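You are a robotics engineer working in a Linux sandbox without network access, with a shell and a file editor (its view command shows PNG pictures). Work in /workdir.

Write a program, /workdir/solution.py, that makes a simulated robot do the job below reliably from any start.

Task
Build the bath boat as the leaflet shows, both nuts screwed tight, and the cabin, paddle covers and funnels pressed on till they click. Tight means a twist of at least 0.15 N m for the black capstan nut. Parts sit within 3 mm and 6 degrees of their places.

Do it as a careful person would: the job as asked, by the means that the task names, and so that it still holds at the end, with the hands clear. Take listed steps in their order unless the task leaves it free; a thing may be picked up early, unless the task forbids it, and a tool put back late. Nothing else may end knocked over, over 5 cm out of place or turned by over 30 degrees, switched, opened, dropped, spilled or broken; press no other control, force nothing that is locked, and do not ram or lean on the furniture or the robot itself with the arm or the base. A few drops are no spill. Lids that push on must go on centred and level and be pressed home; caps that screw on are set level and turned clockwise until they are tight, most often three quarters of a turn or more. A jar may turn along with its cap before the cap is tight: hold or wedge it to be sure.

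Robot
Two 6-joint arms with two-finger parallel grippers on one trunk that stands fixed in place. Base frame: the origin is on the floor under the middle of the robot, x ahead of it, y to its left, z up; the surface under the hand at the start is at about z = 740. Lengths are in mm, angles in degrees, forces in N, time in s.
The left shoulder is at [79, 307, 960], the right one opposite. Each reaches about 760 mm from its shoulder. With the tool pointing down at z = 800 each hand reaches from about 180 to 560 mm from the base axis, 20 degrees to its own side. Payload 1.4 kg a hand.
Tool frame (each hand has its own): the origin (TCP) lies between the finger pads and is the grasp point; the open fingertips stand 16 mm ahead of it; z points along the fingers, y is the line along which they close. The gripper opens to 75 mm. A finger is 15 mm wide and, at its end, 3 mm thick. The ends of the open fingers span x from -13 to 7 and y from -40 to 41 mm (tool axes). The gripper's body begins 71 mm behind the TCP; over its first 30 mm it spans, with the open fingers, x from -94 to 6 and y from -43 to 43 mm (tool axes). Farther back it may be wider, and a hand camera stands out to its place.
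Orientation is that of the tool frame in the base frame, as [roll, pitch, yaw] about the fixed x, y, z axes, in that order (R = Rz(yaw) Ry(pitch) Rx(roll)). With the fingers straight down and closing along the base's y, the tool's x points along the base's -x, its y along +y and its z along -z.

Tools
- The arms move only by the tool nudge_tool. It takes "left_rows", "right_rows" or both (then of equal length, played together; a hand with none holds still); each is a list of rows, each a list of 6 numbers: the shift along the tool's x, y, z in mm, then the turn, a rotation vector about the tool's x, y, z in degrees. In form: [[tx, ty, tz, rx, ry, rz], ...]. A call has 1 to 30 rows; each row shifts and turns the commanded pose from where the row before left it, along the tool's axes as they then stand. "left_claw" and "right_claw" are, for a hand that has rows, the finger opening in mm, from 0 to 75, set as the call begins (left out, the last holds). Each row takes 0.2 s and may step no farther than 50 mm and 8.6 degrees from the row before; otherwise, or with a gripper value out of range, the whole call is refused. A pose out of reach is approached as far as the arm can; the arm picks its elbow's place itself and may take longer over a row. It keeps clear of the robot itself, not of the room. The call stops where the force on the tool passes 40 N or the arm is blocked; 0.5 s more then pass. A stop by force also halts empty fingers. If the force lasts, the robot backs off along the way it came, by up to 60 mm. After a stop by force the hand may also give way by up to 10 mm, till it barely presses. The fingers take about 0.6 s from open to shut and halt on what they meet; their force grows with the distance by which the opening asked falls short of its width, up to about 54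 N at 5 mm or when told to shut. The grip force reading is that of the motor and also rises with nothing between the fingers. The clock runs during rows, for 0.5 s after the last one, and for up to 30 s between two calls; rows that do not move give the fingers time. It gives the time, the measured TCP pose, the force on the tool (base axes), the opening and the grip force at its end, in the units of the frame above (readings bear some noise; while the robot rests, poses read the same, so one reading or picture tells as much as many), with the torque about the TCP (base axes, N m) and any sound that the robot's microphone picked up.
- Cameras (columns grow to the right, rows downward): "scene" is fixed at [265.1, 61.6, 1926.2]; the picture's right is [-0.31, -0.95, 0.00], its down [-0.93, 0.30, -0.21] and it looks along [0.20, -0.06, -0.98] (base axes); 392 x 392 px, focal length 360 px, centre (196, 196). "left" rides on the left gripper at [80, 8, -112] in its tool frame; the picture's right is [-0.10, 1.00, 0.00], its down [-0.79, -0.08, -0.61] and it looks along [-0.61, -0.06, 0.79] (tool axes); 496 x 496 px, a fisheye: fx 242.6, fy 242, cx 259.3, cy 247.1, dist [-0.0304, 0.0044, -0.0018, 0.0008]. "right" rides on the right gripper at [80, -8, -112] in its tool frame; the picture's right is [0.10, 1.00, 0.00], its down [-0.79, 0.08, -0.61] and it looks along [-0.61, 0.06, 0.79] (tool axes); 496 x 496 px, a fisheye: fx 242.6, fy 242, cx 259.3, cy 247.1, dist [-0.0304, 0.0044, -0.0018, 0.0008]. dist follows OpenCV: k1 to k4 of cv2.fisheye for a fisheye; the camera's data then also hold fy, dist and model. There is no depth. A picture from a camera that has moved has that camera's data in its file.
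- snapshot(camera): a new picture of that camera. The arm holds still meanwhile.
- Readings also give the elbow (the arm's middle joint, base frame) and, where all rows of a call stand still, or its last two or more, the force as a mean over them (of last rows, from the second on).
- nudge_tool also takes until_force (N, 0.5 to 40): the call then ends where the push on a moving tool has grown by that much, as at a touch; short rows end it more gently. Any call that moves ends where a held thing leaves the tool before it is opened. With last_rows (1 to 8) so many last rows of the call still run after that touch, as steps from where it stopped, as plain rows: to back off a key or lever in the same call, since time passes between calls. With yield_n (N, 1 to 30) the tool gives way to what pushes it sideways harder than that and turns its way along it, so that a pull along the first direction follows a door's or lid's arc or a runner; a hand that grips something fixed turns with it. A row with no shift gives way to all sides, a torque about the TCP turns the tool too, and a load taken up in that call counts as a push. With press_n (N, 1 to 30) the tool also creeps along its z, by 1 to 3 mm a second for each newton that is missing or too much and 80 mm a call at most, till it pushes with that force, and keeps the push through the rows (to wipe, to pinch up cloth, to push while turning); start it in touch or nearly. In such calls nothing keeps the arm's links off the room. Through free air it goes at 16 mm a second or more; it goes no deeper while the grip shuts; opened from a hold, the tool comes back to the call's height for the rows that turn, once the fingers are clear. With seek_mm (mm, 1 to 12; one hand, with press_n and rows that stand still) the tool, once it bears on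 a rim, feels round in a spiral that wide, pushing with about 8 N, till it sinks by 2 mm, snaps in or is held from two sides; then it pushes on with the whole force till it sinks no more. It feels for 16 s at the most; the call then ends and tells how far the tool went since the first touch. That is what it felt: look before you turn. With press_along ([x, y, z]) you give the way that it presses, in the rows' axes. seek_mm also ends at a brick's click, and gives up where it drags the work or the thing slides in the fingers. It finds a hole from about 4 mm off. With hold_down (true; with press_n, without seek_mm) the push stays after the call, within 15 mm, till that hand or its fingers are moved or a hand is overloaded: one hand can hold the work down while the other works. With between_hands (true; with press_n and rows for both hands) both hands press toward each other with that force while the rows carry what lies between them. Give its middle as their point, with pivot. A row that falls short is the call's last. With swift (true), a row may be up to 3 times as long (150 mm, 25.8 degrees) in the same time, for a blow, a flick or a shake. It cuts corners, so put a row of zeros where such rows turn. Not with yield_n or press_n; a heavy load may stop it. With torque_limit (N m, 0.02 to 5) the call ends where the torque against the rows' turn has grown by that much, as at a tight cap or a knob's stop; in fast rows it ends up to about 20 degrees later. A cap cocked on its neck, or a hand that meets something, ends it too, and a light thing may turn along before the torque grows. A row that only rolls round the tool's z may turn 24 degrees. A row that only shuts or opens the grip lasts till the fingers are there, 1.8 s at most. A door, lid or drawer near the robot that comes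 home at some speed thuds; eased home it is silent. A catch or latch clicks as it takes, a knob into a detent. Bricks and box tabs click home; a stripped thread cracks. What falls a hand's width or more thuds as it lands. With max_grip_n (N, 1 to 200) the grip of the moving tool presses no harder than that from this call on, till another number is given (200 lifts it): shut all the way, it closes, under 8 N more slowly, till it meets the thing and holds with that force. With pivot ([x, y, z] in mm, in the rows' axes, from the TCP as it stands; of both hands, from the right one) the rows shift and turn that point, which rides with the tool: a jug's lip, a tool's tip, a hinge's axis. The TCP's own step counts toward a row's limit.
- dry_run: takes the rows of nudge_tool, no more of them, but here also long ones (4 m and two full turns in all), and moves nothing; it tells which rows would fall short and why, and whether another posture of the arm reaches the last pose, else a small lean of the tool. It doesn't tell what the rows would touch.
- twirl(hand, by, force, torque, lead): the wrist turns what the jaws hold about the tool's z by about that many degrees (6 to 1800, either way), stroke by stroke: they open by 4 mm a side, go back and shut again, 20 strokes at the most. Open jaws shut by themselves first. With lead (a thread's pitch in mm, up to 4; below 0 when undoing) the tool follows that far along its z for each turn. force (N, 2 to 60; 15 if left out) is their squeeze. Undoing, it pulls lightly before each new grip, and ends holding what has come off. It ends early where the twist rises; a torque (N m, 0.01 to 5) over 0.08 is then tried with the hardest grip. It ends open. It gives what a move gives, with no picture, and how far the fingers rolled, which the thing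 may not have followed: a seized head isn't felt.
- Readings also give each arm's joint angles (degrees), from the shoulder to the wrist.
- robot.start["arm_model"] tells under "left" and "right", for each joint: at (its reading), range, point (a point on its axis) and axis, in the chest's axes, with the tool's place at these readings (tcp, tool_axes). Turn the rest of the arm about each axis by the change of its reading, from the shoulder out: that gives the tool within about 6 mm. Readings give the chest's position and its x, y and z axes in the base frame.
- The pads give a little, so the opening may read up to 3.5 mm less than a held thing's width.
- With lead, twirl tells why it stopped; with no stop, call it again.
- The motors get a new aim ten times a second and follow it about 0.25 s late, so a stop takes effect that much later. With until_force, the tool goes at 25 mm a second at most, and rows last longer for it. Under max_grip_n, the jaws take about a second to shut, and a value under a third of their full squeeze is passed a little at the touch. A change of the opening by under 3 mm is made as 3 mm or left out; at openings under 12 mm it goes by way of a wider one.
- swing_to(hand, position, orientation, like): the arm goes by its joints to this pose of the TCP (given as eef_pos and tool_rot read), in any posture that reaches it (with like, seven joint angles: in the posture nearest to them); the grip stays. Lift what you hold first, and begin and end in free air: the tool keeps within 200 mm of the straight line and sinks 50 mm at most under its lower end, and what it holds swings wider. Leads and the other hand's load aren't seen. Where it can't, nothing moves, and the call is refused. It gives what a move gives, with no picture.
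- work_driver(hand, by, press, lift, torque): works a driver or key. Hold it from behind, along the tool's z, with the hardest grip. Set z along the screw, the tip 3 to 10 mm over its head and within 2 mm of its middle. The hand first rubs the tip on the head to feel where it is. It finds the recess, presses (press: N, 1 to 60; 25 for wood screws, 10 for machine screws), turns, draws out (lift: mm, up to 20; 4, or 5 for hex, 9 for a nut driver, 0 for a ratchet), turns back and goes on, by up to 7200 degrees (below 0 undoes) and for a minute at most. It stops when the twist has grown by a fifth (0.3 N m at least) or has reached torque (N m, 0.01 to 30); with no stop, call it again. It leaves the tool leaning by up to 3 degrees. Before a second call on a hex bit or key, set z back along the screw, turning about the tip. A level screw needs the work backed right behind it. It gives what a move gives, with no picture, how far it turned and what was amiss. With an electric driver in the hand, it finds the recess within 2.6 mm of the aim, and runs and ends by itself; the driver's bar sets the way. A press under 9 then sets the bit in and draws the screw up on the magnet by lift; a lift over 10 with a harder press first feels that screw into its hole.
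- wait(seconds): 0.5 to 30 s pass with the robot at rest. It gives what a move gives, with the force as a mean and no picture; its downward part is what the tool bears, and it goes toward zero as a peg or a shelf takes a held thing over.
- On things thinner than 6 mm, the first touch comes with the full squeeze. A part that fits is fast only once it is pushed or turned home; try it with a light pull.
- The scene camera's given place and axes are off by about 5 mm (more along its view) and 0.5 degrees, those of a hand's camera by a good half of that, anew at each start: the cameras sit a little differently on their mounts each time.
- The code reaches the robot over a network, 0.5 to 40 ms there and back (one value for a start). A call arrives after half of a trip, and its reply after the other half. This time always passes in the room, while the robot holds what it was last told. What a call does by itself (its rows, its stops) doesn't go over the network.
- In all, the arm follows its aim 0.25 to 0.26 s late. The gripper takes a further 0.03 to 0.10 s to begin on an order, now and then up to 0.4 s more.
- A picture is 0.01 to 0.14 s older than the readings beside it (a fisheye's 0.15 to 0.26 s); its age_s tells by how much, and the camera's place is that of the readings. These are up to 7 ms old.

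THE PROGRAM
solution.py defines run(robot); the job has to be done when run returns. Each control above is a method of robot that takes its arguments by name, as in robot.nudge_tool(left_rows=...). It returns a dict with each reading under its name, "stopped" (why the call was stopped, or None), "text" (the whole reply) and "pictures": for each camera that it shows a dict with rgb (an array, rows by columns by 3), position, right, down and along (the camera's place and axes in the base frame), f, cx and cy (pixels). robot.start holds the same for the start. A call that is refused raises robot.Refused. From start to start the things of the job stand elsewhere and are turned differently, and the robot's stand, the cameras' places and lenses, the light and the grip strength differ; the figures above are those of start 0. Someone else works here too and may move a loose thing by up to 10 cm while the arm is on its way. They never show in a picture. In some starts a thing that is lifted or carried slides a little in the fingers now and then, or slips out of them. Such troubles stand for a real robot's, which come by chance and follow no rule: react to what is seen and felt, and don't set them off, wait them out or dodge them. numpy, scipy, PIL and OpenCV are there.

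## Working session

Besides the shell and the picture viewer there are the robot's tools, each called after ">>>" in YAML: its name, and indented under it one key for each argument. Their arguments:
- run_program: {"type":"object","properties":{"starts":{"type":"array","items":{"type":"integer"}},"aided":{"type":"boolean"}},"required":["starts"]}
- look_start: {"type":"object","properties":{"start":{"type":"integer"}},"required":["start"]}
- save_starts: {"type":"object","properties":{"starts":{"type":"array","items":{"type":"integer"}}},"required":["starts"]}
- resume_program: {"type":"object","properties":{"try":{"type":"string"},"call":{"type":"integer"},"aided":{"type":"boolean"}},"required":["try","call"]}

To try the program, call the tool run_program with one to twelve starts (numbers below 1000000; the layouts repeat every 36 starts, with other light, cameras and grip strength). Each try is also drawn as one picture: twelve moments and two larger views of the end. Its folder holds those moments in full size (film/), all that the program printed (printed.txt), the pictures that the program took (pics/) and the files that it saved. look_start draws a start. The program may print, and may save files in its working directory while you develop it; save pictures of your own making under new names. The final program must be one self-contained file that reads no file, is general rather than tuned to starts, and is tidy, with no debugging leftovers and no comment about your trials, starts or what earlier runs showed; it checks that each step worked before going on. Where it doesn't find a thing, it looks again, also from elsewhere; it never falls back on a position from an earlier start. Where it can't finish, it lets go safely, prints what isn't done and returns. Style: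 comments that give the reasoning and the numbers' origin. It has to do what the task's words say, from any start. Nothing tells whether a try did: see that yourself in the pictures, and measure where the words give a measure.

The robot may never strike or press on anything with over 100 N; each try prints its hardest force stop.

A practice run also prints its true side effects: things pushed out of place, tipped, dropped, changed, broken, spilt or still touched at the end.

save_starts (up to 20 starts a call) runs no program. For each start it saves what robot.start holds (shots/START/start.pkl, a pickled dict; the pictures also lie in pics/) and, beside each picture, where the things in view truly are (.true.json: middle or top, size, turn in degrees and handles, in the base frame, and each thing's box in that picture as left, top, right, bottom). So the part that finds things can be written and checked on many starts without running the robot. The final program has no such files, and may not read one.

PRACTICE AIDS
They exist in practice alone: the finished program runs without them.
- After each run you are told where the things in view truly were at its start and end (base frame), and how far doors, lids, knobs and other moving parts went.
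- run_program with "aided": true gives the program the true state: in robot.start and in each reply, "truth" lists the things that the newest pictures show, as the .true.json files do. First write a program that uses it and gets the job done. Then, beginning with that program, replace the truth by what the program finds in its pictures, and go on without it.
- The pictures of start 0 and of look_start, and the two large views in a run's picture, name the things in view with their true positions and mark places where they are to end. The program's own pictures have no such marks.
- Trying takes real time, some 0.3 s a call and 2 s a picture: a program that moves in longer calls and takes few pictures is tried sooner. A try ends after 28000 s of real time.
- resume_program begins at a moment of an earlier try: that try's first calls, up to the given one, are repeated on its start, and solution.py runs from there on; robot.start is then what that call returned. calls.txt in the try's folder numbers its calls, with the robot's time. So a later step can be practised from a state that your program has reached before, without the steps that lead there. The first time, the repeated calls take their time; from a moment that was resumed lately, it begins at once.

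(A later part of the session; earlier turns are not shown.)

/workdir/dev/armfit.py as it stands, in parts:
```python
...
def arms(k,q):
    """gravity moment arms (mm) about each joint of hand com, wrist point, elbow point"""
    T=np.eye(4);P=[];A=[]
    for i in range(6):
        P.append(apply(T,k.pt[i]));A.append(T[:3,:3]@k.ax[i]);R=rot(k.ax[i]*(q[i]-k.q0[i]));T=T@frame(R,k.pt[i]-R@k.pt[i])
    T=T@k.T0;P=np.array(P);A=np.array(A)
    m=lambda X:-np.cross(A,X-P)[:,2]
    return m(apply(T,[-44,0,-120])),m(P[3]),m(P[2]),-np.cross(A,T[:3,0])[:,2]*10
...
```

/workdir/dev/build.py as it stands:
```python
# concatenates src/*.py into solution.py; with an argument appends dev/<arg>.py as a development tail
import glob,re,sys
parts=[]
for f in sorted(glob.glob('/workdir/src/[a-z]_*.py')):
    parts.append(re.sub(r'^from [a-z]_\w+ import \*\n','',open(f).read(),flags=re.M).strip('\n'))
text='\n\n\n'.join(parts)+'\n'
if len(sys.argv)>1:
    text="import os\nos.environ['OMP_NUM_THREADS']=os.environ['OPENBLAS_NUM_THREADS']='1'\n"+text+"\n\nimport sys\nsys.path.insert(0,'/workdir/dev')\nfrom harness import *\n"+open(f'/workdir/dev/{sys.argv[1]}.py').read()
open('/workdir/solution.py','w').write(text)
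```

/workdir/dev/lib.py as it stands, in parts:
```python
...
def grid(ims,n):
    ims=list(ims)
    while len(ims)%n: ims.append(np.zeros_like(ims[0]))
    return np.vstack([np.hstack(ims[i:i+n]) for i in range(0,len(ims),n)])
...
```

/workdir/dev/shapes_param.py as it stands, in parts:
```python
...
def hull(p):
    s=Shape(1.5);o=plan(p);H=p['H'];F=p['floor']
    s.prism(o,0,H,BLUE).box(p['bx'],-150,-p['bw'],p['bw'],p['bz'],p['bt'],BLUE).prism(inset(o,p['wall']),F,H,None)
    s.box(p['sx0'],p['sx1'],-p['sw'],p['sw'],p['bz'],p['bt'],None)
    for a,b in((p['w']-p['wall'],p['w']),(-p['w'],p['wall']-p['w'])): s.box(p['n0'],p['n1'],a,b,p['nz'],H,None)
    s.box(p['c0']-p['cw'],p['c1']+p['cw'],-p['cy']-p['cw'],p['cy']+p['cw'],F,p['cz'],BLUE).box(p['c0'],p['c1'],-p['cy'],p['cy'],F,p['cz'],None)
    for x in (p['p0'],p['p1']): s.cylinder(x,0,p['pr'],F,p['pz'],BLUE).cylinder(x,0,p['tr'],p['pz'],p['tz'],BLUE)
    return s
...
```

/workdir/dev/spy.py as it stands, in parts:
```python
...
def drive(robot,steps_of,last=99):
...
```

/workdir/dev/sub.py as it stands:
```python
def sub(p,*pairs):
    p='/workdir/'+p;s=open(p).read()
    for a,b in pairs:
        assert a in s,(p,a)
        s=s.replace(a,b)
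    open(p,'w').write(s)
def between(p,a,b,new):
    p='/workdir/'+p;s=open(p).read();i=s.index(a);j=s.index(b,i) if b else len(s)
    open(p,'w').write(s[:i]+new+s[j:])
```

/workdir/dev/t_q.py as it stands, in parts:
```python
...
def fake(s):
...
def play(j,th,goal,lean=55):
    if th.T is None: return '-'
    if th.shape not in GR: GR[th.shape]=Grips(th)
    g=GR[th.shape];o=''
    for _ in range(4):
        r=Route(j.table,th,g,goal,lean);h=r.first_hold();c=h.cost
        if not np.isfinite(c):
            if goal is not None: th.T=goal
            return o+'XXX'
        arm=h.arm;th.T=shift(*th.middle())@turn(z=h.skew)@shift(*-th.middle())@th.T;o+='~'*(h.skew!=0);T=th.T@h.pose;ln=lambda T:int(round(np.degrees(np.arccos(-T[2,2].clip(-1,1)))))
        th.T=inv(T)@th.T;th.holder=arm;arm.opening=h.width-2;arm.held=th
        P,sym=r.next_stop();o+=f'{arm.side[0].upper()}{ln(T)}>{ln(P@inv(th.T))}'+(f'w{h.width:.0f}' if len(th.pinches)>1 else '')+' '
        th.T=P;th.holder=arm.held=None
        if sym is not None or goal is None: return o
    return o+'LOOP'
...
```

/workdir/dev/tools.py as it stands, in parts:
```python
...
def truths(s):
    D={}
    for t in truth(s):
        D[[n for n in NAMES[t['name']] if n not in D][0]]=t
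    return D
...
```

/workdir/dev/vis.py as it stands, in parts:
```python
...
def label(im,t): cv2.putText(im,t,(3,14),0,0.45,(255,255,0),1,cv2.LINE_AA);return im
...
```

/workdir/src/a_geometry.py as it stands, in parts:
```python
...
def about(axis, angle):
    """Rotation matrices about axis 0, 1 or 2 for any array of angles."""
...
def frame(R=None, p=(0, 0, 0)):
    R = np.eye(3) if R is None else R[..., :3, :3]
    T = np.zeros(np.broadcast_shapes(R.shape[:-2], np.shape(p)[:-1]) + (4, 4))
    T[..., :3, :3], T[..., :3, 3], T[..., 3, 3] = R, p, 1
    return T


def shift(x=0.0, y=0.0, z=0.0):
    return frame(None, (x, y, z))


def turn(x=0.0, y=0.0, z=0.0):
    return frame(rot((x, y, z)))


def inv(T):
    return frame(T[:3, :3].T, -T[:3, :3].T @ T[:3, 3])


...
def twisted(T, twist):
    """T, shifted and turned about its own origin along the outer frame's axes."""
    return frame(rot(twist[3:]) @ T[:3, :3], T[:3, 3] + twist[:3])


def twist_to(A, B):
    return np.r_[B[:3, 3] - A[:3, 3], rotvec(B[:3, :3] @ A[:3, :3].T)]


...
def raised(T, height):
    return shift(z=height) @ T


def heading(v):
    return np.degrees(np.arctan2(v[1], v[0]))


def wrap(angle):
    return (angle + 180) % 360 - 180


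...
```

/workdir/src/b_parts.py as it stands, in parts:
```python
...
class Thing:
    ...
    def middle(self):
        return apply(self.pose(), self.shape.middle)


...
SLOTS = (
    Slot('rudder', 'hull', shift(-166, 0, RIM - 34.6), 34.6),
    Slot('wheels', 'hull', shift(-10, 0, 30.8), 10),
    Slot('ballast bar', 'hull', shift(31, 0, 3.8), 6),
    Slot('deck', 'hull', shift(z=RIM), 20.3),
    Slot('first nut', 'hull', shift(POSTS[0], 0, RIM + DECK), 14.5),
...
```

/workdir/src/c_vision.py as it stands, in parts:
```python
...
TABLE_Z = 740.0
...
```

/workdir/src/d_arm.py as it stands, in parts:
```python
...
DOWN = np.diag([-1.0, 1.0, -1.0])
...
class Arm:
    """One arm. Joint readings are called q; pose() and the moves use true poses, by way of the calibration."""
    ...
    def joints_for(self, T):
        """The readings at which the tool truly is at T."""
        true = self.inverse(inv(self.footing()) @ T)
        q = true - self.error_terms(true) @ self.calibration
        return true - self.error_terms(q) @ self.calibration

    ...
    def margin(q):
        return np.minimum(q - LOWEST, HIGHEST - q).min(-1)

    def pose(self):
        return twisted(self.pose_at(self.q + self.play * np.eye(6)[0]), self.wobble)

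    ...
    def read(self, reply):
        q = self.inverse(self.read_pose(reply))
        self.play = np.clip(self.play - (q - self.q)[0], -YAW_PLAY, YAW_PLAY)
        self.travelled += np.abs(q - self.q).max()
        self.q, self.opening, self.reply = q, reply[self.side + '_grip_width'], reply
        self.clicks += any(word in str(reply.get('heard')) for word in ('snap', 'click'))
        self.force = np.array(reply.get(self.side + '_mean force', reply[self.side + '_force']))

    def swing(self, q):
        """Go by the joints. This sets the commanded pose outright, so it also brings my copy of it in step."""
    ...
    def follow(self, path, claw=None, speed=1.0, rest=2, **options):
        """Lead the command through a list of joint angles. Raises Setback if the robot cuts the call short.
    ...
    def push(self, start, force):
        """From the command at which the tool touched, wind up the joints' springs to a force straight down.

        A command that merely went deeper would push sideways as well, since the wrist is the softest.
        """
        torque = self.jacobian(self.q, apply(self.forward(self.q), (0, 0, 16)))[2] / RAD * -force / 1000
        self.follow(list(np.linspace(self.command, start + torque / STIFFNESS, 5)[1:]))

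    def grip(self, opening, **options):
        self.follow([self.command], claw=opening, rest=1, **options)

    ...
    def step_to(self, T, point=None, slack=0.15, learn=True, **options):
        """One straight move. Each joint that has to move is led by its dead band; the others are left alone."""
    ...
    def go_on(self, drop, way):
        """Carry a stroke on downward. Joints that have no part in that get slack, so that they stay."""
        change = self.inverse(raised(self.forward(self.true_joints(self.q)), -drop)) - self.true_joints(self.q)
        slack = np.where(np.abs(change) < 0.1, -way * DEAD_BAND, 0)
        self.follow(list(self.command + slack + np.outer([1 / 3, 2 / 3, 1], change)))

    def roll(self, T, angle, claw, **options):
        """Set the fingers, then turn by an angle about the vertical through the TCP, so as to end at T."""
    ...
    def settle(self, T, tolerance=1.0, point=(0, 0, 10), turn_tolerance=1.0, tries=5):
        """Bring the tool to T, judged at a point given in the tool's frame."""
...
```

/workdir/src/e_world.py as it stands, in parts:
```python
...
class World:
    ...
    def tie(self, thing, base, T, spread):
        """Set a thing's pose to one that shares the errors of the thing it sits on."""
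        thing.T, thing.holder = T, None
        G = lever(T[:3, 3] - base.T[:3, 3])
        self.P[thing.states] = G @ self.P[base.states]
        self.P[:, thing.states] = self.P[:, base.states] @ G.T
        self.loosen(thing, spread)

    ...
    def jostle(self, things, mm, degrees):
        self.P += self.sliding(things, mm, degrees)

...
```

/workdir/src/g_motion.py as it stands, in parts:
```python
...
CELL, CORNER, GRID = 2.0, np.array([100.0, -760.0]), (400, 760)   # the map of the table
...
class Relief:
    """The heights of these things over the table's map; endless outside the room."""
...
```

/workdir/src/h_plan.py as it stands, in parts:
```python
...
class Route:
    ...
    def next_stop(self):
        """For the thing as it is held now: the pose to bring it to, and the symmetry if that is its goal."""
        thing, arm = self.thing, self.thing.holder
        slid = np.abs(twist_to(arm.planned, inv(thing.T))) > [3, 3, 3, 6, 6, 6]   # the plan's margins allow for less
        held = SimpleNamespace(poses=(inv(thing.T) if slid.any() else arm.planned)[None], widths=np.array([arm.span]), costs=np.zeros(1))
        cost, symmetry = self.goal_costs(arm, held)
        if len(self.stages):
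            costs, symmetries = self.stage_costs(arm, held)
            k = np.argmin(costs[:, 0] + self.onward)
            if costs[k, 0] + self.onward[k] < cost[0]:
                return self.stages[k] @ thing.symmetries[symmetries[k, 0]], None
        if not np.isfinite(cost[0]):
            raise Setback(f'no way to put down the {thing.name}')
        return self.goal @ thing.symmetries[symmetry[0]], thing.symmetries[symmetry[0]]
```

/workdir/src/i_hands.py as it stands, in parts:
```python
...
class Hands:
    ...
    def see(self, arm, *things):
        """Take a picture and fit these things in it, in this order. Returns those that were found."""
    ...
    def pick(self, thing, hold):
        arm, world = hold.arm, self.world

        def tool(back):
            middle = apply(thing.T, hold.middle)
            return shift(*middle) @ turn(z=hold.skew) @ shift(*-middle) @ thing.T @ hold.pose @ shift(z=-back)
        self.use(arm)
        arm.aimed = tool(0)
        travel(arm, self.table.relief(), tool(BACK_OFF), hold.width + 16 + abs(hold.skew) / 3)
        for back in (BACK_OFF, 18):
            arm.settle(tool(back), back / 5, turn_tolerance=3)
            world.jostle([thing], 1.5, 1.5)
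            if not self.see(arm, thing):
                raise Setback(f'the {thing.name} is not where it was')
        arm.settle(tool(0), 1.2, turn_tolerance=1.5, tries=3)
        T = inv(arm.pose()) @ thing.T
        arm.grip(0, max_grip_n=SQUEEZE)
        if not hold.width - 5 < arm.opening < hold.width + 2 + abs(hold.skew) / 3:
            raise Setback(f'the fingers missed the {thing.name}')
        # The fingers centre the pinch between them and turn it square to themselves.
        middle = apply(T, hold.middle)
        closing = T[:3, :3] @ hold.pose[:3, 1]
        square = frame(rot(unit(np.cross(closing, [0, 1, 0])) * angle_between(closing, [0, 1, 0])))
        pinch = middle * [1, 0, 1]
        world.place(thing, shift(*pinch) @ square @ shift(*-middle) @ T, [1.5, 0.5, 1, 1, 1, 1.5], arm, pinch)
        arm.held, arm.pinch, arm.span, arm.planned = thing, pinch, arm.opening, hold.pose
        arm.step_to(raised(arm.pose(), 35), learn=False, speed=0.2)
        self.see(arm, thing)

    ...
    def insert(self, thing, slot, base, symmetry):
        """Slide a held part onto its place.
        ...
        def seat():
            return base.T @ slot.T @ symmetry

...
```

```bash
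cd /workdir; cat > dev/tail_nut2.py <<'EOF'
exec(open('/workdir/dev/spy.py').read())
def tr():
    return [(t['name'].split()[-1],t['centre'],t['yaw'],t['tilt']) for t in REC[0].seen if 'hull' in t['name'] or 'nut' in t['name'] and t['centre'][2]>770]
def screw(job):
    self=job.hands;world=self.world;hull,deck=self.boat[0],self.boat[4];rel=SLOTS[4].T;seat=hull.T@rel;thing=job.part['first nut'];arm=world.arms[0]
    z=seat[2,3]+22
    world.tie(thing,hull,seat,[0.2,0.2,1,.2,.2,.2])
    def tool(yaw,z): return shift(*(hull.T@rel)[:2,3],z)@frame(about(2,yaw)@DOWN)
    yaws=np.arange(0,360,5.);T=tool(yaws,z);q=arm.joints_for(T);ok=arm.margin(q)>2
    y0=yaws[ok][np.argmin(q[ok,5])]
    def show(a,T,yaw):
        r=arm.reply
        print(f'  stroke {a:.0f} t {r["t"]:.1f} turned',round(-wrap(heading(-arm.pose()[:,0])-yaw+a)+a,1),'lead',np.round(arm.command-arm.q,2).tolist(),'F',arm.force,'M',r[arm.side+'_torque'],'w',arm.opening,'d',arm.pose()[:3,3]-T[:3,3])
    def stroke(a,drop,grip=15,**o):
        T=arm.pose();yaw=heading(-T[:,0]);q0=arm.q
        try: arm.roll(shift(*T[:2,3],z-drop)@turn(z=yaw-a)@frame(DOWN),-a,0,max_grip_n=grip,**o)
        except Setback as e: print('  stop',e)
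        show(a,T,yaw)
        return arm.reply['stopped']
    def look(): world.jostle(self.boat,3,4);self.see(arm,deck,thing);print('   ',tr(),'est',hull.T[:2,3],heading(hull.T[:,0]).round(1),'nut',(inv(hull.T@rel)@thing.T)[:3,3])
    def back(to):
        yaw=heading(-arm.pose()[:,0]);a=(to-yaw+30)%360-30
        arm.roll(tool(to,z),a,36);look()
        arm.settle(tool(to,z),1,tries=2)
    for k in range(8):
        look();h0=[t for t in tr() if t[0]=='hull'][0][2]
        stop=stroke(40,1,torque_limit=0.08);look()
        h1=[t for t in tr() if t[0]=='hull'][0][2]
        if stop or abs(h1-h0)>4: break
        if k==3: back(y0)
    # now press and wind up
    arm.grip(0,max_grip_n=200);arm.swing(arm.q);arm.go_on(4,0);touch=arm.command;arm.push(touch,12);base=arm.command;T=arm.pose();yaw=heading(-T[:,0]);q0=arm.joints_for(T);show(0,T,yaw);look()
    for a in (1,2,3,4,6,8,11,14,18,24):
        d=arm.joints_for(twisted(T,-a*np.eye(6)[5]))-q0
        try: arm.follow([base+d])
        except Setback as e: print('  stop',e);break
        show(a,T,yaw);world.look(arm);print('    ',tr())
    arm.swing(arm.q);arm.grip(36);look()
    arm.step_to(raised(arm.pose(),40));look()
def steps_of(job):
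    return [('x',None)]*7+[('nut',lambda:screw(job))]
def run(robot): drive(robot,steps_of)
EOF
python3 dev/build.py tail_nut2
```

```text
(no output)
```

>>> resume_program:
  try: "023_start9"
  call: 366
  aided: true

```text
start 9: the program ran to its end; ended at 726 s after 36 calls; force stops 0; side effects: none; picture: runs/024_start9/film.png
truly, at the start (base frame, mm): blue boat hull middle [424.0, -6.0, 770.0], turned -95.0 degrees; steel ballast bar middle [331.0, -336.0, 750.0], turned -90.0 degrees; orange paddle wheels middle [487.0, -306.0, 774.0], turned -93.0 degrees; yellow rudder middle [414.0, -216.0, 745.0], turned 83.0 degrees; brown boat deck middle [540.0, 34.0, 751.0], turned -92.0 degrees; teal cabin roof middle [598.0, 373.0, 748.0], turned 95.0 degrees; cream wheelhouse middle [401.0, -283.0, 754.0], turned -102.0 degrees; white mast middle [508.0, -391.0, 787.0], turned -93.0 degrees; life ring middle [292.0, -42.0, 745.0], turned 168.0 degrees; black capstan nut middle [351.0, 125.0, 749.0], turned -66.0 degrees; black capstan nut middle [316.0, 332.0, 749.0], turned 11.0 degrees; red paddle cover middle [376.0, 458.0, 749.0], turned 145.0 degrees; green paddle cover middle [296.0, 187.0, 749.0], turned -87.0 degrees; white boat cabin middle [236.0, -236.0, 760.0], turned -71.0 degrees; yellow boat funnel middle [296.0, -148.0, 751.0], turned -62.0 degrees; yellow boat funnel middle [393.0, -432.0, 751.0], turned 2.0 degrees
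truly, at the end (base frame, mm): blue boat hull middle [427.0, 5.0, 770.0], turned -107.0 degrees; orange paddle wheels middle [424.0, -1.0, 771.0], turned -107.0 degrees; yellow rudder middle [469.0, 148.0, 769.0], turned 73.0 degrees; brown boat deck middle [422.0, -10.0, 791.0], turned -106.0 degrees; teal cabin roof middle [598.0, 373.0, 748.0], turned 95.0 degrees; cream wheelhouse middle [401.0, -283.0, 754.0], turned -102.0 degrees; white mast middle [508.0, -391.0, 787.0], turned -93.0 degrees; life ring middle [292.0, -42.0, 745.0], turned 168.0 degrees; black capstan nut middle [446.0, 72.0, 795.0], turned 83.0 degrees; black capstan nut middle [316.0, 332.0, 749.0], turned 11.0 degrees; red paddle cover middle [376.0, 458.0, 749.0], turned 145.0 degrees; green paddle cover middle [296.0, 187.0, 749.0], turned -87.0 degrees; white boat cabin middle [236.0, -236.0, 760.0], turned -71.0 degrees; yellow boat funnel middle [296.0, -148.0, 751.0], turned -62.0 degrees; yellow boat funnel middle [393.0, -432.0, 751.0], turned 2.0 degrees; bath boat leaflet middle [732.0, -116.0, 873.0], turned -101.0 degrees
7:402
```

```bash
cd /workdir; cut -c1-220 runs/024_start9/log.txt
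```

```text
resumed /workdir/runs/023_start9/state6.pkl
== 7 nut call 366
  #1 see deck 0.67/0.30/682 nut 0.45/0.35/135
    [('hull', [433.0, 3.0, 770.0], -100.0, 0), ('nut', [445.0, 71.0, 796.0], 170.0, 0)] est [426.9 -13.5] -99.8 nut [ 0.1  0.  -1.2]
  stroke 40 t 701.5 turned 40.4 lead [-0.01, 1.23, -0.72, 0.46, -0.11, -0.03] F [-2.   0.9 -0. ] M [-0.1, -0.09, 0.01] w 25.2 d [-0.4  0.3 -0.2]
  #3 see deck 0.78/0.53/584 nut 0.41/0.40/126
    [('hull', [434.0, 2.0, 770.0], -101.0, 0), ('nut', [447.0, 70.0, 795.0], 129.0, 0)] est [426.8 -13.5] -100.3 nut [ 0.1  0.1 -0.9]
  #4 see deck 0.78/0.41/569 nut 0.39/0.38/128
    [('hull', [434.0, 2.0, 770.0], -101.0, 0), ('nut', [447.0, 70.0, 795.0], 129.0, 0)] est [426.9 -13.5] -100.3 nut [ 0.1  0.1 -0.8]
  #5 {'stopped': 'stopped in row 7 (left hand): the torque grew by the amount asked; the commanded pose is now the measured one', 'stopped in row 7 (left hand)': 'the torque grew by the amount asked; the commanded pose i
  stop stopped in row 7 (left hand): the torque grew by the amount asked; the commanded pose is now the measured one
  stroke 40 t 704.6 turned 27.4 lead [0.0, 0.0, 0.0, 0.0, 0.0, 0.0] F [ 1.1 -1.9 -0.9] M [0.01, -0.08, -0.05] w 25.2 d [0.9 0.7 0.4]
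  #6 see deck 0.75/0.41/565 nut 0.44/0.43/128
    [('hull', [435.0, 2.0, 770.0], -101.0, 0), ('nut', [448.0, 70.0, 795.0], 102.0, 0)] est [428.4 -13.5] -100.1 nut [ 0.   0.1 -0.9]
  stroke 0 t 709.8 turned 0.0 lead [0.02, 3.75, 2.15, -2.18, -1.69, -0.04] F [ 1.   0.6 10.8] M [0.0, 0.1, 0.03] w 24.5 d [0. 0. 0.]
  #11 see deck 0.85/0.68/507 nut 0.42/0.42/125
    [('hull', [435.0, 2.0, 770.0], -101.0, 0), ('nut', [448.0, 70.0, 795.0], 102.0, 0)] est [427.8 -12.7] -100.3 nut [ 0.   0.1 -1. ]
  stroke 1 t 711.1 turned 0.1 lead [-0.01, 3.88, 1.89, -2.05, -1.68, 0.83] F [-0.5  0.5 10.6] M [0.08, 0.1, 0.01] w 24.5 d [-0.2 -0.2  1.5]
     [('hull', [435.0, 2.0, 770.0], -101.0, 0), ('nut', [448.0, 70.0, 795.0], 102.0, 0)]
  stroke 2 t 712.3 turned 0.4 lead [-0.06, 3.98, 1.69, -1.96, -1.68, 1.49] F [-0.3 -0.6 11.4] M [0.18, 0.12, 0.09] w 24.5 d [-0.3 -0.2  1.4]
     [('hull', [435.0, 2.0, 770.0], -101.0, 0), ('nut', [448.0, 70.0, 795.0], 102.0, 0)]
  stroke 3 t 713.4 turned 0.9 lead [-0.12, 4.07, 1.53, -1.88, -1.68, 1.93] F [ 0.8 -1.2 11.7] M [0.31, 0.16, 0.12] w 24.5 d [-0.3  0.   1.3]
     [('hull', [435.0, 2.0, 770.0], -101.0, 0), ('nut', [448.0, 70.0, 795.0], 101.0, 0)]
  stroke 4 t 714.6 turned 1.8 lead [-0.12, 4.2, 1.3, -1.7, -1.63, 2.02] F [ 0.  -1.2 11.3] M [0.29, 0.19, 0.15] w 24.5 d [-0.3  0.1  1.2]
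     [('hull', [435.0, 2.0, 770.0], -101.0, 0), ('nut', [448.0, 70.0, 795.0], 100.0, 0)]
  stroke 6 t 715.8 turned 3.7 lead [-0.15, 4.16, 1.38, -1.75, -1.81, 2.1] F [-0.  -0.4 13.8] M [0.21, 0.13, 0.13] w 24.5 d [-0.3 -0.2  1.1]
     [('hull', [435.0, 2.0, 770.0], -101.0, 0), ('nut', [448.0, 70.0, 795.0], 99.0, 0)]
  stroke 8 t 717.0 turned 5.3 lead [-0.18, 4.31, 1.09, -1.54, -1.77, 2.46] F [-1.  -0.4 11.4] M [0.2, 0.17, 0.21] w 24.5 d [-0.3 -0.1  0.7]
     [('hull', [435.0, 2.0, 770.0], -101.0, 0), ('nut', [448.0, 70.0, 795.0], 97.0, 0)]
  stroke 11 t 718.2 turned 8.1 lead [-0.21, 4.0, 1.66, -2.07, -1.77, 2.64] F [-1.4 -0.2 11.6] M [0.1, 0.03, 0.23] w 24.5 d [-0.3 -0.1  0.6]
     [('hull', [435.0, 2.0, 770.0], -101.0, 0), ('nut', [448.0, 70.0, 795.0], 94.0, 0)]
  stroke 14 t 719.4 turned 10.8 lead [-0.25, 4.17, 1.35, -1.84, -1.75, 2.9] F [-1.3 -0.2 11.3] M [0.13, 0.07, 0.3] w 24.5 d [-0.4  0.1  0.3]
     [('hull', [435.0, 2.0, 770.0], -101.0, 0), ('nut', [448.0, 70.0, 795.0], 92.0, 0)]
  stroke 18 t 720.5 turned 14.7 lead [-0.29, 4.33, 0.99, -1.59, -1.68, 2.96] F [-2.6  0.5 11.3] M [-0.03, -0.11, 0.35] w 24.5 d [-0.6  0.8 -0.2]
     [('hull', [433.0, 3.0, 770.0], -102.0, 0), ('nut', [447.0, 70.0, 795.0], 88.0, 0)]
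  stroke 24 t 721.7 turned 20.5 lead [-0.36, 4.25, 1.15, -2.03, -1.62, 3.1] F [-3.7  1.8 10.8] M [-0.08, -0.21, 0.33] w 24.5 d [-1.6  1.9 -0.1]
     [('hull', [427.0, 5.0, 770.0], -107.0, 0), ('nut', [446.0, 72.0, 795.0], 83.0, 0)]
  #34 see deck 0.59/0.34/777 nut 0.38/0.35/191
    [('hull', [427.0, 5.0, 770.0], -107.0, 0), ('nut', [446.0, 72.0, 795.0], 83.0, 0)] est [419.1 -10.6] -106.2 nut [-0.4  0.1 -1. ]
  #36 see deck 0.81/0.70/778 nut 0.52/0.51/156
    [('hull', [427.0, 5.0, 770.0], -107.0, 0), ('nut', [446.0, 72.0, 795.0], 83.0, 0)] est [418.4  -9.7] -106.3 nut [-0.4  0.1 -1. ]
   cpu 2
```

```bash
cd /workdir
sed -i 's/arm.opening=h.width-2;arm.held=th/arm.opening=arm.span=h.width;arm.held=th;arm.planned=h/' dev/t_q.py
python3 - <<'EOF'
import sys; sys.path.insert(0,'/workdir/dev')
from sub import sub
sub('src/h_plan.py',("""        slid = np.abs(twist_to(arm.planned, inv(thing.T))) > [3, 3, 3, 6, 6, 6]   # the plan's margins allow for less
        held = SimpleNamespace(poses=(inv(thing.T) if slid.any() else arm.planned)[None], widths=np.array([arm.span]), costs=np.zeros(1))
""","""        slid = np.abs(twist_to(arm.planned.pose, inv(thing.T))) > [3, 3, 3, 6, 6, 6]   # the plan's margins allow for less
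        held = SimpleNamespace(poses=(inv(thing.T) if slid.any() else arm.planned.pose)[None],
                               widths=np.array([arm.planned.width]), costs=np.zeros(1))
"""))
sub('src/i_hands.py',("thing, pinch, arm.opening, hold.pose","thing, pinch, arm.opening, hold"))
EOF
cd dev; export OMP_NUM_THREADS=1; (ALL=1 python3 t_q.py 0 1 2 3 4 5 6 7 8 9 > ../tmp/q0.txt 2>&1 &) ; ALL=1 timeout 560 python3 t_q.py 10 11 12 13 14 15 16 17 18 19 > ../tmp/q1.txt 2>&1; cat ../tmp/q0.txt ../tmp/q1.txt
```

```text
0: (457,-67,124)->(410,24,78)|clr nut L0>0 |hull R0>0w4 |rudd R22>22 R42>40 |whee R18>10 |bar R10>10w18 |deck R30>30w36 R10>10w30 |nut L0>0 |nut L10>10 L0>0 |cabi R0>0w34 R40>50w36 |cove XXX|cove L30>30w56 |roof L40>40w20 |funn R0>0w21 R40>50w21 |funn XXX|whee R20>20 |ring L0>0 |mast R30>30  21s
1: (386,147,-86)->(386,-12,-102)|clr cabi R0>0w39 |hull L0>0w4 |rudd L8>8 L42>40 |whee R0>0 |bar L30>30w18 |deck L0>0w30 |nut L30>30 L0>0 |nut L20>20 R0>0 |cabi R10>10w39 |cove L30>30w56 L30>30w56 |cove L10>10w56 R10>10w56 |roof L10>10w20 |funn R10>10w21 L40>50w21 |funn R10>18w21 R40>50w21 |whee ~R50>50 |ring L10>10 |mast R0>0  16s
2: (300,49,83)->(386,48,72)|clr nut L0>0 |hull R0>0w4 |rudd XXX|whee R0>0 |bar R10>10w18 L0>0w18 |deck L20>20w30 |nut L30>30 L0>0 |nut L0>0 |cabi R10>10w36 R40>50w36 R10>10w39 |cove L0>0w56 |cove L30>30w56 R10>10w56 |roof L10>10w20 |funn R10>10w21 R40>50w21 |funn R0>0w21 L50>40w21 |whee R30>30 |ring L10>10 |mast R30>30  19s
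3: (360,124,70)->(394,36,78)|clr cabi R0>0w36 |hull L0>0w4 |rudd ~R2>2 R42>40 |whee R0>0 |bar L20>20w18 |deck L20>20w30 |nut L0>0 |nut L0>0 |cabi R40>50w36 L30>30w39 |cove L0>0w56 |cove L20>20w56 R10>10w56 |roof L0>0w20 |funn R0>0w21 R40>50w21 |funn R20>20w21 L40>50w21 |whee R40>40 |ring L10>10 |mast R30>30  13s
4: (469,135,97)->(394,12,84)|clr whee R0>0 |hull L0>0w4 |rudd L8>8 L42>40 |whee R15>0 |bar R10>10w18 |deck L20>20w36 L0>0w30 |nut R0>0 |nut L0>0 |cabi R0>0w34 L40>50w36 L0>0w39 |cove L10>10w56 |cove L30>30w56 |roof L20>20w20 |funn R40>50w21 |funn R30>30w21 L50>40w21 |whee R10>10 |ring L20>20 |mast R20>20  15s
5: (434,64,-100)->(402,-12,-90)|clr cabi R0>0w36 |hull L0>0w4 |rudd L2>2 L42>40 |whee R0>0 |bar R10>10w18 |deck L30>30w30 |nut L0>0 |nut L0>0 |cabi R0>0w36 L40>50w36 L10>10w39 |cove L30>30w56 |cove L0>0w36 L10>10w56 |roof L0>0w20 R0>0w20 |funn R0>0w21 L40>50w21 |funn R15>0w42 R40>50w21 |whee R10>10 |ring L0>0 |mast R0>0  15s
6: (486,32,-93)->(394,12,-90)|clr cove L10>10w56 |hull L0>0w4 |rudd XXX|whee R10>10 |bar R40>40w18 |deck L20>20w36 |nut L0>0 |nut L0>0 |cabi R0>0w34 L40>50w36 L0>0w39 |cove L30>30w56 |cove L0>0w56 |roof L10>10w20 |funn R10>10w21 L50>40w21 |funn R10>10w21 R40>50w21 |whee R10>10 |ring L0>0 |mast R10>10  18s
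7: (477,57,-94)->(394,-24,-84)|clr funn R0>0w21 |clr bar R0>0w18 |hull L0>0w4 |rudd L2>2 L42>40 |whee R10>10 |bar R0>0w18 |deck R30>30w36 L10>10w30 L10>10w30 |nut L0>0 |nut L0>0 |cabi R20>20w34 L40>50w36 L10>10w39 |cove L10>10w56 L30>30w56 |cove L10>10w56 L10>10w56 |roof L20>20w20 L10>10w20 |funn R40>50w21 |funn R0>0w21 R40>50w21 |whee ~R50>50 |ring L10>10 |mast R10>10  21s
8: (579,13,-78)->(402,-12,-84)|clr cabi R0>0w34 |hull L30>30w4 |rudd R12>12 R42>40 |whee R48>40 |bar R0>0w18 |deck XXX|nut L0>0 |nut L0>0 |cabi R0>0w34 R40>50w36 R10>10w39 |cove L10>10w56 L30>30w56 |cove L10>10w56 L10>10w56 |roof L10>10w20 |funn R10>10w21 R40>50w21 |funn R40>50w21 |whee R10>10 |ring L0>0 |mast R50>50  18s
10: (359,-82,-88)->(378,0,-102)|hull R0>0w4 |rudd ~R32>32 R42>40 |whee R0>0 |bar L0>0w18 |deck R20>20w30 |nut L0>0 |nut L0>0 |cabi R0>0w34 R40>50w36 R10>10w39 |cove L0>0w56 R10>10w56 |cove L10>10w56 |roof L0>0w20 |funn R0>0w21 L40>50w21 |funn R40>50w21 |whee R20>20 R10>10 |ring L0>0 |mast R0>0  18s
11: (464,-104,45)->(394,12,84)|hull R0>0w4 |rudd R2>2 R42>40 |whee R15>0 |bar R20>20w50 R10>10w18 |deck R30>30w36 R10>10w30 |nut L0>0 |nut L0>0 |cabi R10>10w34 R40>50w36 R10>10w39 |cove L20>20w56 L10>10w56 |cove XXX|roof L20>20w20 |funn R40>50w21 |funn R10>10w21 L50>40w21 |whee R30>30 |ring L20>20 |mast R20>20  16s
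12: (409,128,-88)->(402,-12,-78)|hull L0>0w4 |rudd R2>2 R32>50 |whee R10>10 |bar R0>0w18 |deck L10>10w30 |nut L0>0 |nut L0>0 R0>0 |cabi R0>0w34 L40>50w36 L10>10w39 |cove L10>10w56 L20>20w56 |cove L30>30w36 L0>0w56 |roof L10>10w20 |funn R15>0w21 R40>50w21 |funn R15>0w21 R40>50w21 |whee R20>20 |ring L0>0 |mast R30>30  18s
13: (410,91,-92)->(394,0,-84)|clr rudd L2>2 |hull L0>0w4 |rudd L2>2 L42>40 |whee R10>10 |bar R0>0w18 |deck L30>30w30 L0>0w30 |nut L0>0 |nut L0>0 |cabi R10>10w34 L40>50w36 L10>10w39 |cove L30>30w56 |cove L10>10w56 L10>10w56 |roof L20>20w20 |funn L10>10w21 R40>50w21 |funn ~R50>40w21 |whee R10>10 |ring L0>0 |mast R10>10  14s
14: (386,-79,-94)->(386,-24,-96)|hull R0>0w4 |rudd R32>50 |whee R0>0 |bar R0>0w18 |deck R10>10w30 |nut L0>0 |nut L50>50 R0>0 |cabi R10>10w34 R40>50w36 R0>0w39 |cove L0>0w36 L30>30w56 |cove L30>30w56 R20>20w36 R0>0w56 |roof L0>0w20 L10>10w20 |funn R20>20w21 R40>50w21 |funn R0>0w21 R40>50w21 |whee R10>10 |ring L0>0 |mast R10>10  18s
15: (499,37,-98)->(402,-108,-60)|clr cove L10>10w56 |clr funn R0>0w21 |clr funn R0>0w21 |hull L10>10w4 |rudd ~R28>28 L52>30 |whee R0>0 |bar R0>0w18 |deck R40>40w30 |nut L0>0 |nut L40>40 R0>0 |cabi L40>50w36 L20>20w39 |cove L10>10w56 R30>30w56 |cove L10>10w56 R10>10w56 |roof L30>30w20 |funn R0>0w21 R40>50w21 |funn R40>50w21 |whee R0>0 |ring L0>0 |mast R10>10  17s
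16: (511,143,101)->(394,-60,114)|clr nut R0>0 |hull L10>10w4 |rudd XXX|whee R40>42 |bar L0>0w18 |deck L20>20w36 L10>10w30 |nut R0>0 |nut L0>0 |cabi R30>30w34 L40>50w36 |cove L0>0w56 R20>20w56 R10>10w56 |cove L0>0w36 L10>10w56 |roof L30>30w20 L10>10w20 |funn R30>30w21 R40>50w21 |funn XXX|whee R0>0 |ring L0>0 R0>0 |mast R50>50  25s
17: (550,-98,-93)->(394,-36,-96)|clr cabi R0>0w34 |clr cove L10>10w56 |clr funn R0>0w21 |hull R10>10w4 |rudd R18>18 R2>2 R42>40 |whee R20>20 |bar R0>0w18 |deck XXX|nut L0>0 |nut L30>30 R0>0 |cabi R0>0w36 R40>50w36 R0>0w39 |cove L30>30w56 |cove L20>20w56 R30>30w36 R0>0w56 |roof L20>20w20 |funn R0>0w21 R40>50w21 |funn R40>50w21 |whee R10>10 |ring L0>0 |mast R30>30  17s
18: (394,-130,-97)->(394,-60,-72)|hull R0>0w4 |rudd XXX|whee R0>0 |bar R0>0w18 |deck R20>20w30 |nut L0>0 |nut L0>0 R0>0 |cabi R40>50w36 R10>10w39 |cove L10>10w56 |cove L10>10w56 |roof L30>30w20 |funn R10>10w21 R40>50w21 |funn R20>20w21 R40>50w21 |whee R30>30 |ring L0>0 |mast R0>0  12s
19: (551,-82,-98)->(418,0,-90)|clr cove R10>10w56 |clr nut L0>0 |hull R10>10w4 |rudd XXX|whee R10>10 |bar R0>0w18 |deck XXX|nut L0>0 |nut L0>0 |cabi R0>0w36 R40>50w36 R10>10w39 |cove R10>10w56 R30>30w56 |cove L20>20w36 L10>10w56 |roof L10>10w20 |funn R0>0w21 R40>50w21 |funn R30>0w42 R40>50w21 |whee R10>10 |ring L0>0 |mast R10>10  14s
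```

```bash
cd /workdir/dev; cat t_col.py vis.py t_r.py; python3 - <<'EOF'
from tools import *
for s in range(20):
    D=truths(s);o=[]
    for n,t in D.items():
        c=np.array(t['centre']);d=min(np.hypot(c[0]-60,c[1]-307),np.hypot(c[0]-60,c[1]+307))
        if d>585: o.append(f"{n.split()[-1]}({c[0]:.0f},{c[1]:.0f}) y{t['yaw']:.0f} d{d:.0f}")
    print(s,len(D),'; '.join(o))
EOF
```

```text
from tools import *
K={t.name:t for t in kit()}
def looks(run,every=1):
    L={}
    for l in stream(f'/workdir/runs/{run}/looks.pkl'): L.setdefault(l[0],[]).append(l)
    ns=set(sorted(L)[::every])
    with open(f'/workdir/runs/{run}/calls.pkl','rb') as f:
        for i in range(max(ns)+1):
            c=pickle.load(f)
            if i in ns: yield i,unpack(c[2])['pictures'][L[i][-1][2]],L[i]
if __name__=='__main__':
  S={};tabs=[]
  for run in sys.argv[1:]:
    usual=TABLE_RGB
    for i,d,ls in looks(run,2):
        _,T,side,mount,op,_,_,_,_,poses=ls[-1];p=Picture(d,usual);usual=p.table;tabs.append([side=='left',*chroma(p.table)])
        px=np.stack(np.meshgrid(*[np.arange(4,492,3)]*2),-1)
        names=[l[5] for l in ls if l[8]];B=[(K[k].shape,poses[k]) for k in names]+[(K[k].shape,poses[k]) for k in poses if k not in names]+[(hand_shapes(op),inv(mount)),(HAND_BODY,inv(mount))]
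        _,col,own=cast_scene(B,p.rays(px.reshape(-1,2)),T[2,:3]);col=np.where(own<len(names),col,-1).reshape(px.shape[:2])
        rgb=cv2.GaussianBlur(p.rgb,(0,0),0.7)[px[...,1],px[...,0]]
        for c in set(col.ravel())-{-1,GLARE,SHADED,STRIPED}:
            m=(cv2.erode((col==c).astype(np.uint8),np.ones((3,3)))>0)&p.shows(px);v=rgb[m]
            if len(v): S.setdefault(c,[]).append(v[np.random.randint(len(v),size=150)])
        m=(col==-1)&(own.reshape(col.shape)==-1)&p.shows(px);P=p.on_plane(px,740);m&=(abs(P[...,0]-460)<150)&(abs(P[...,1])<400)
        if m.sum(): S.setdefault(0,[]).append(rgb[m][np.random.randint(m.sum(),size=60)])
  t=np.array(tabs);print([(t[t[:,0]==k].mean(0),t[t[:,0]==k].std(0)) for k in(0,1)])
  im=np.full((1000,1250,3),255,np.uint8);f=lambda u,v:(np.int32((u+1.2)*420),np.int32((1.1-v)*420))
  for c,v in S.items():
    v=np.vstack(v);ch=chroma(v);x,y=f(ch[0],ch[1]);ok=(x>0)&(x<1250)&(y>0)&(y<1000);im[y[ok],x[ok]]=np.clip(v[ok]*0.9,0,255)
    print(c,len(v)//150,'like',likeness(ch,c).mean().round(2),'light',np.percentile(ch[2],[2,50,98]))
  for c,(a,b,s,_) in PAINT.items(): cv2.line(im,f(*a),f(*b),(0,0,0))
  out(im)
import sys;sys.path[:0]=['/workdir/src','/workdir/dev']
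from c_vision import *
import pickle,json,time
np.set_printoptions(precision=2, suppress=True, linewidth=170)
def overlay(pic,items,N=400,centre=None,half=None,others=(),res=False):
    Es=[Edges(pic,s,T,[x for x in list(items)+list(others) if x[0] is not s or x[1] is not T],1.0) for s,T in items]
    if centre is None:
        px=np.vstack([e.pixel for e in Es]+([] if len(Es[0].pixel) else [np.array([[0,0],[495,495.]])]));centre=(px.min(0)+px.max(0))/2;half=(px.max(0)-px.min(0)).max()/2+10
    k=N/(2*half);M=np.array([[k,0,N/2-k*centre[0]],[0,k,N/2-k*centre[1]]])
    im=cv2.warpAffine(np.clip(pic.rgb*1.15,0,255).astype(np.uint8),M,(N,N),flags=cv2.INTER_CUBIC)
    for e in Es:
        for p,b in zip(e.pixel@M[:,:2].T+M[:,2],e.border):
            x,y=int(round(p[0])),int(round(p[1]))
            if 0<=x<N and 0<=y<N: im[y,x]=(255,0,255) if b else (0,255,255)
    return im
def grid(ims,n):
    ims=list(ims)
    while len(ims)%n: ims.append(np.zeros_like(ims[0]))
    return np.vstack([np.hstack(ims[i:i+n]) for i in range(0,len(ims),n)])
def out(im,name='m'): cv2.imwrite(f'/workdir/tmp/{name}.png',np.ascontiguousarray(im[:,:,::-1]))
def label(im,t): cv2.putText(im,t,(3,14),0,0.45,(255,255,0),1,cv2.LINE_AA);return im
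def truth(s):
    th={}
    for c in ['scene','left','right']:
        for t in json.load(open(f'/workdir/shots/{s}/pics/000_{c}.true.json'))['things']: th[(t['name'],tuple(t['centre']))]=t
    return [th[k] for k in sorted(th)]
from t_q import *
import t_q
def why(j,th,P,play):
    g=t_q.GR[th.shape];rel=j.table.relief(th);o=[]
    for arm in j.world.arms:
        T=((P@th.symmetries)[:,None]@g.poses).reshape(-1,4,4);op=np.minimum(np.tile(g.widths+play,len(th.symmetries)),75)
        lean=np.arccos(np.clip(-T[:,2,2],-1,1))/RAD
        tips=T[:,2,3]+16*T[:,2,2]-6*np.abs(T[:,2,0])-(op/2+3)*np.abs(T[:,2,1])
        back=T@shift(z=-60);M=arm.margin(arm.joints_for(np.stack([T,back,raised(T,45)])))
        pts=np.concatenate([fingers_at(p,op) for p in(T,(T+back)/2,back)],1)
        B=apply(T,BODY_POINTS)
        F=[lean<55,tips>740.8,M[0]>3,M.min(0)>3,rel.room[cells(B)].all(1),rel.admits(arm,T),rel.admits(arm,back),rel.over(pts,2)>.8]
        ok=np.cumprod(F,0)>0;o.append(str(ok.sum(1))+str(sorted(set(lean[ok[-1]].round().astype(int)))[::2]).replace('np.int64',''))
    return ' '.join(o)
op=t_q.play
def spy(j,th,goal,lean=55):
    T=th.T;r=op(j,th,goal,lean)
    if 'XXX' in r:
        print(' ',th.name,T[:2,3].round(),'pick',why(j,th,T,14),'goal',why(j,th,goal,8))
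    return r
for s in map(int,sys.argv[1:]):
    j=fake(s);hull=j.part['hull'];print(s)
    B,block=j.table.berth(hull,[j.part['holder'],j.part['deck']])
    for th in block: spy(j,th,None)
    if B is not None: spy(j,hull,B)
    for sl in SLOTS:
        th=j.part[sl.part];goal=j.part[sl.base].T@sl.T;spy(j,th,goal,3 if 'nut' in sl.part else 55);th.T=goal
0 16 deck(650,-187) y-103 d602; roof(660,94) y66 d637; funnel(654,-578) y-171 d653
1 16 wheelhouse(687,-92) y116 d663
2 16 wheelhouse(646,-349) y-90 d588
3 16 
4 16 deck(629,153) y-94 d589; funnel(641,-185) y84 d594
5 16 
6 16 deck(582,38) y-92 d587; bar(674,-222) y-14 d620; rudder(658,-90) y107 d636
7 16 deck(599,1) y101 d620; wheelhouse(719,-247) y-95 d662
8 16 deck(695,87) y98 d672; wheels(717,-230) y-96 d661; mast(733,-316) y-96 d673
9 16 
10 16 
11 16 deck(642,-119) y-98 d612; wheelhouse(634,-430) y144 d587; cover(751,139) y82 d711
12 16 
13 16 funnel(710,-226) y-88 d655
14 16 nut(710,188) y169 d661
15 16 nut(679,218) y-113 d625; deck(587,-40) y-100 d591
16 16 deck(627,147) y-79 d589; wheels(674,-136) y-80 d637; mast(713,-214) y-80 d660; funnel(616,-63) y-48 d607; funnel(701,-26) y48 d700
17 16 deck(655,-83) y-97 d636
18 16 roof(644,237) y-80 d588
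19 16 deck(686,-103) y-103 d658; funnel(667,-305) y178 d607; rudder(766,-340) y24 d707
```

```bash
cd /workdir/dev; export OMP_NUM_THREADS=1; sed -i 's/shift(z=-60)/shift(z=-BACK_OFF)/' t_r.py; (python3 t_r.py 0 2 6 8 11 > ../tmp/r0.txt 2>&1 &); python3 t_r.py 16 17 18 19 > ../tmp/r1.txt 2>&1; sleep 20; cat ../tmp/r0.txt ../tmp/r1.txt
cat > t_top.py <<'EOF'
from t_q import *
COL={'hull':(40,80,200),'deck':(160,90,50),'wheels':(240,120,20),'rudder':(220,200,0),'cabin':(255,255,255),'green':(40,160,40),'red':(200,30,30),'roof':(0,150,140),'nut':(0,0,0),'funnel':(250,220,80),'ring':(250,120,120),'mast':(130,40,170),'bar':(120,120,130),'wheelhouse':(255,240,200),'holder':(190,150,100)}
def top(j,t=''):
    im=np.full(GRID+(3,),150,np.uint8);im[j.table.room]=175;im[j.table.ground]=200
    for th in sorted([t for t in j.things if t.T is not None],key=lambda t:t.middle()[2] if t.name!='holder' else 0):
        m=Relief([th],j.table.room).height>TABLE_Z;im[m]=[c for k,c in COL.items() if k in th.name.split()][0]
    return label(np.ascontiguousarray(im[::-1,::-1][30:380,50:710]),t)
if __name__=='__main__': out(cv2.resize(grid([top(fake(int(s)),s) for s in sys.argv[1:]],3),None,fx=.8,fy=.8,interpolation=cv2.INTER_AREA))
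EOF
python3 t_top.py 0 2 6 8 11 16 17 18 19
```

```text
16
  rudder [ 655. -259.] pick [132  56   0   0   0   0   0   0][] [132  56   9   9   9   5   5   5][(22)] goal [132 132   0   0   0   0   0   0][] [132 132  42  30  30  30  30  16][(0), (20), (40)]
  second funnel [685. -12.] pick [432 108   0   0   0   0   0   0][] [432 108   0   0   0   0   0   0][] goal [792 792 251 158 158 158 155  76][(10), (30), (50)] [792 792 367 329 329 329 326 159][(0), (20), (40)]
17
  deck [655. -83.] pick [68 68  0  0  0  0  0  0][] [68 68  1  1  1  0  0  0][] goal [68 68 20 18 18 18 18 18][(0), (20), (40)] [68 68 26 22 22 22 22 22][(0), (20), (40)]
18
  rudder [ 358. -614.] pick [132  56   0   0   0   0   0   0][] [132  56  22  19  16  12  12  12][(2), (22)] goal [132 132  77  71  71  59  42  26][(0), (20)] [132 132  30  30  30  30  19  10][(10), (30)]
19
  rudder [ 757. -319.] pick [132  56   0   0   0   0   0   0][] [132  56   0   0   0   0   0   0][] goal [132 132  46  36  36  36  36  20][(0), (20), (40)] [132 132  12  12  12  12  12   4][(40)]
  deck [ 686. -103.] pick [68 68  0  0  0  0  0  0][] [68 68  0  0  0  0  0  0][] goal [68 68 24 18 18 18 18 18][(0), (20), (40)] [68 68 20 18 18 18 18 18][(0), (20), (40)]
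```

View /workdir/tmp/m.png

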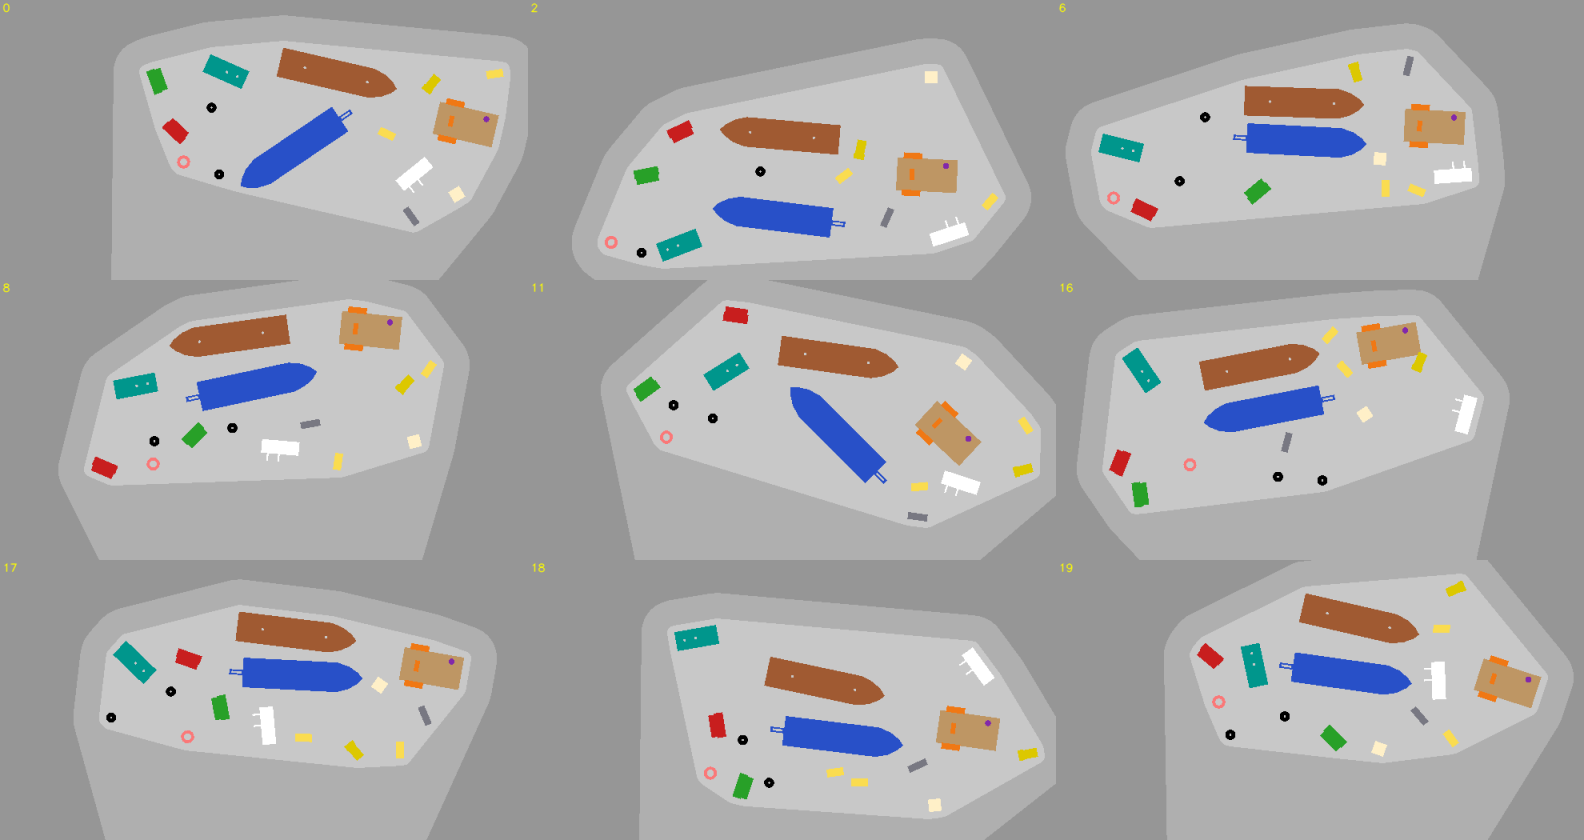

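```bash
cd /workdir/dev; cat ../tmp/r0.txt; grep "^9" ../tmp/q0.txt
```

```text
0
  green cover [637. 266.] pick [125 125  13  10   9   6   6   6][(30)] [125 125   0   0   0   0   0   0][] goal [125 125  53  51  51  44  44   0][] [125 125  32  30  30  28  28   0][]
  second funnel [ 657. -599.] pick [432 108   0   0   0   0   0   0][] [432 108   0   0   0   0   0   0][] goal [792 792 350 277 277 277 275 127][(0), (20), (40)] [792 792 300 232 232 232 232  55][(10), (30), (50)]
2
  rudder [ 488. -177.] pick [132  56   4   4   4   1   1   1][(52)] [132  56  22  19  19  16  16  16][(2), (12), (32)] goal [132 132  30  30  30  30  18  10][(10), (30)] [132 132  77  72  72  54  42  25][(0), (20)]
6
  rudder [636. -97.] pick [132  56   0   0   0   0   0   0][] [132  56   2   2   2   2   2   2][(48)] goal [132 132  42  33  33  33  33  19][(0), (20), (40)] [132 132  12  12  12  12  12   4][(40)]
8
  deck [695.  87.] pick [68 68  0  0  0  0  0  0][] [68 68  0  0  0  0  0  0][] goal [68 68 22 20 20 20 20 20][(0), (20), (40)] [68 68 24 18 18 18 18 18][(0), (20), (40)]
11
  red cover [751. 139.] pick [125 125   0   0   0   0   0   0][] [125 125   0   0   0   0   0   0][] goal [125 125  43  37  37  37  37   7][(30), (50)] [125 125  40  37  37  35  35   7][(30), (50)]
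9: (423,-23,-95)->(402,0,-96)|hull R0>0w4 |rudd R2>2 R32>50 |whee R0>0 |bar R0>0w18 |deck L30>30w30 |nut L0>0 |nut R0>0 |cabi R30>30w34 R40>50w36 R10>10w39 |cove L10>10w56 R30>30w56 |cove XXX|roof L20>20w20 L10>10w20 |funn R10>10w21 R40>50w21 |funn R10>10w21 R40>50w21 |whee R10>10 |ring L0>0 |mast R0>0  18s
```

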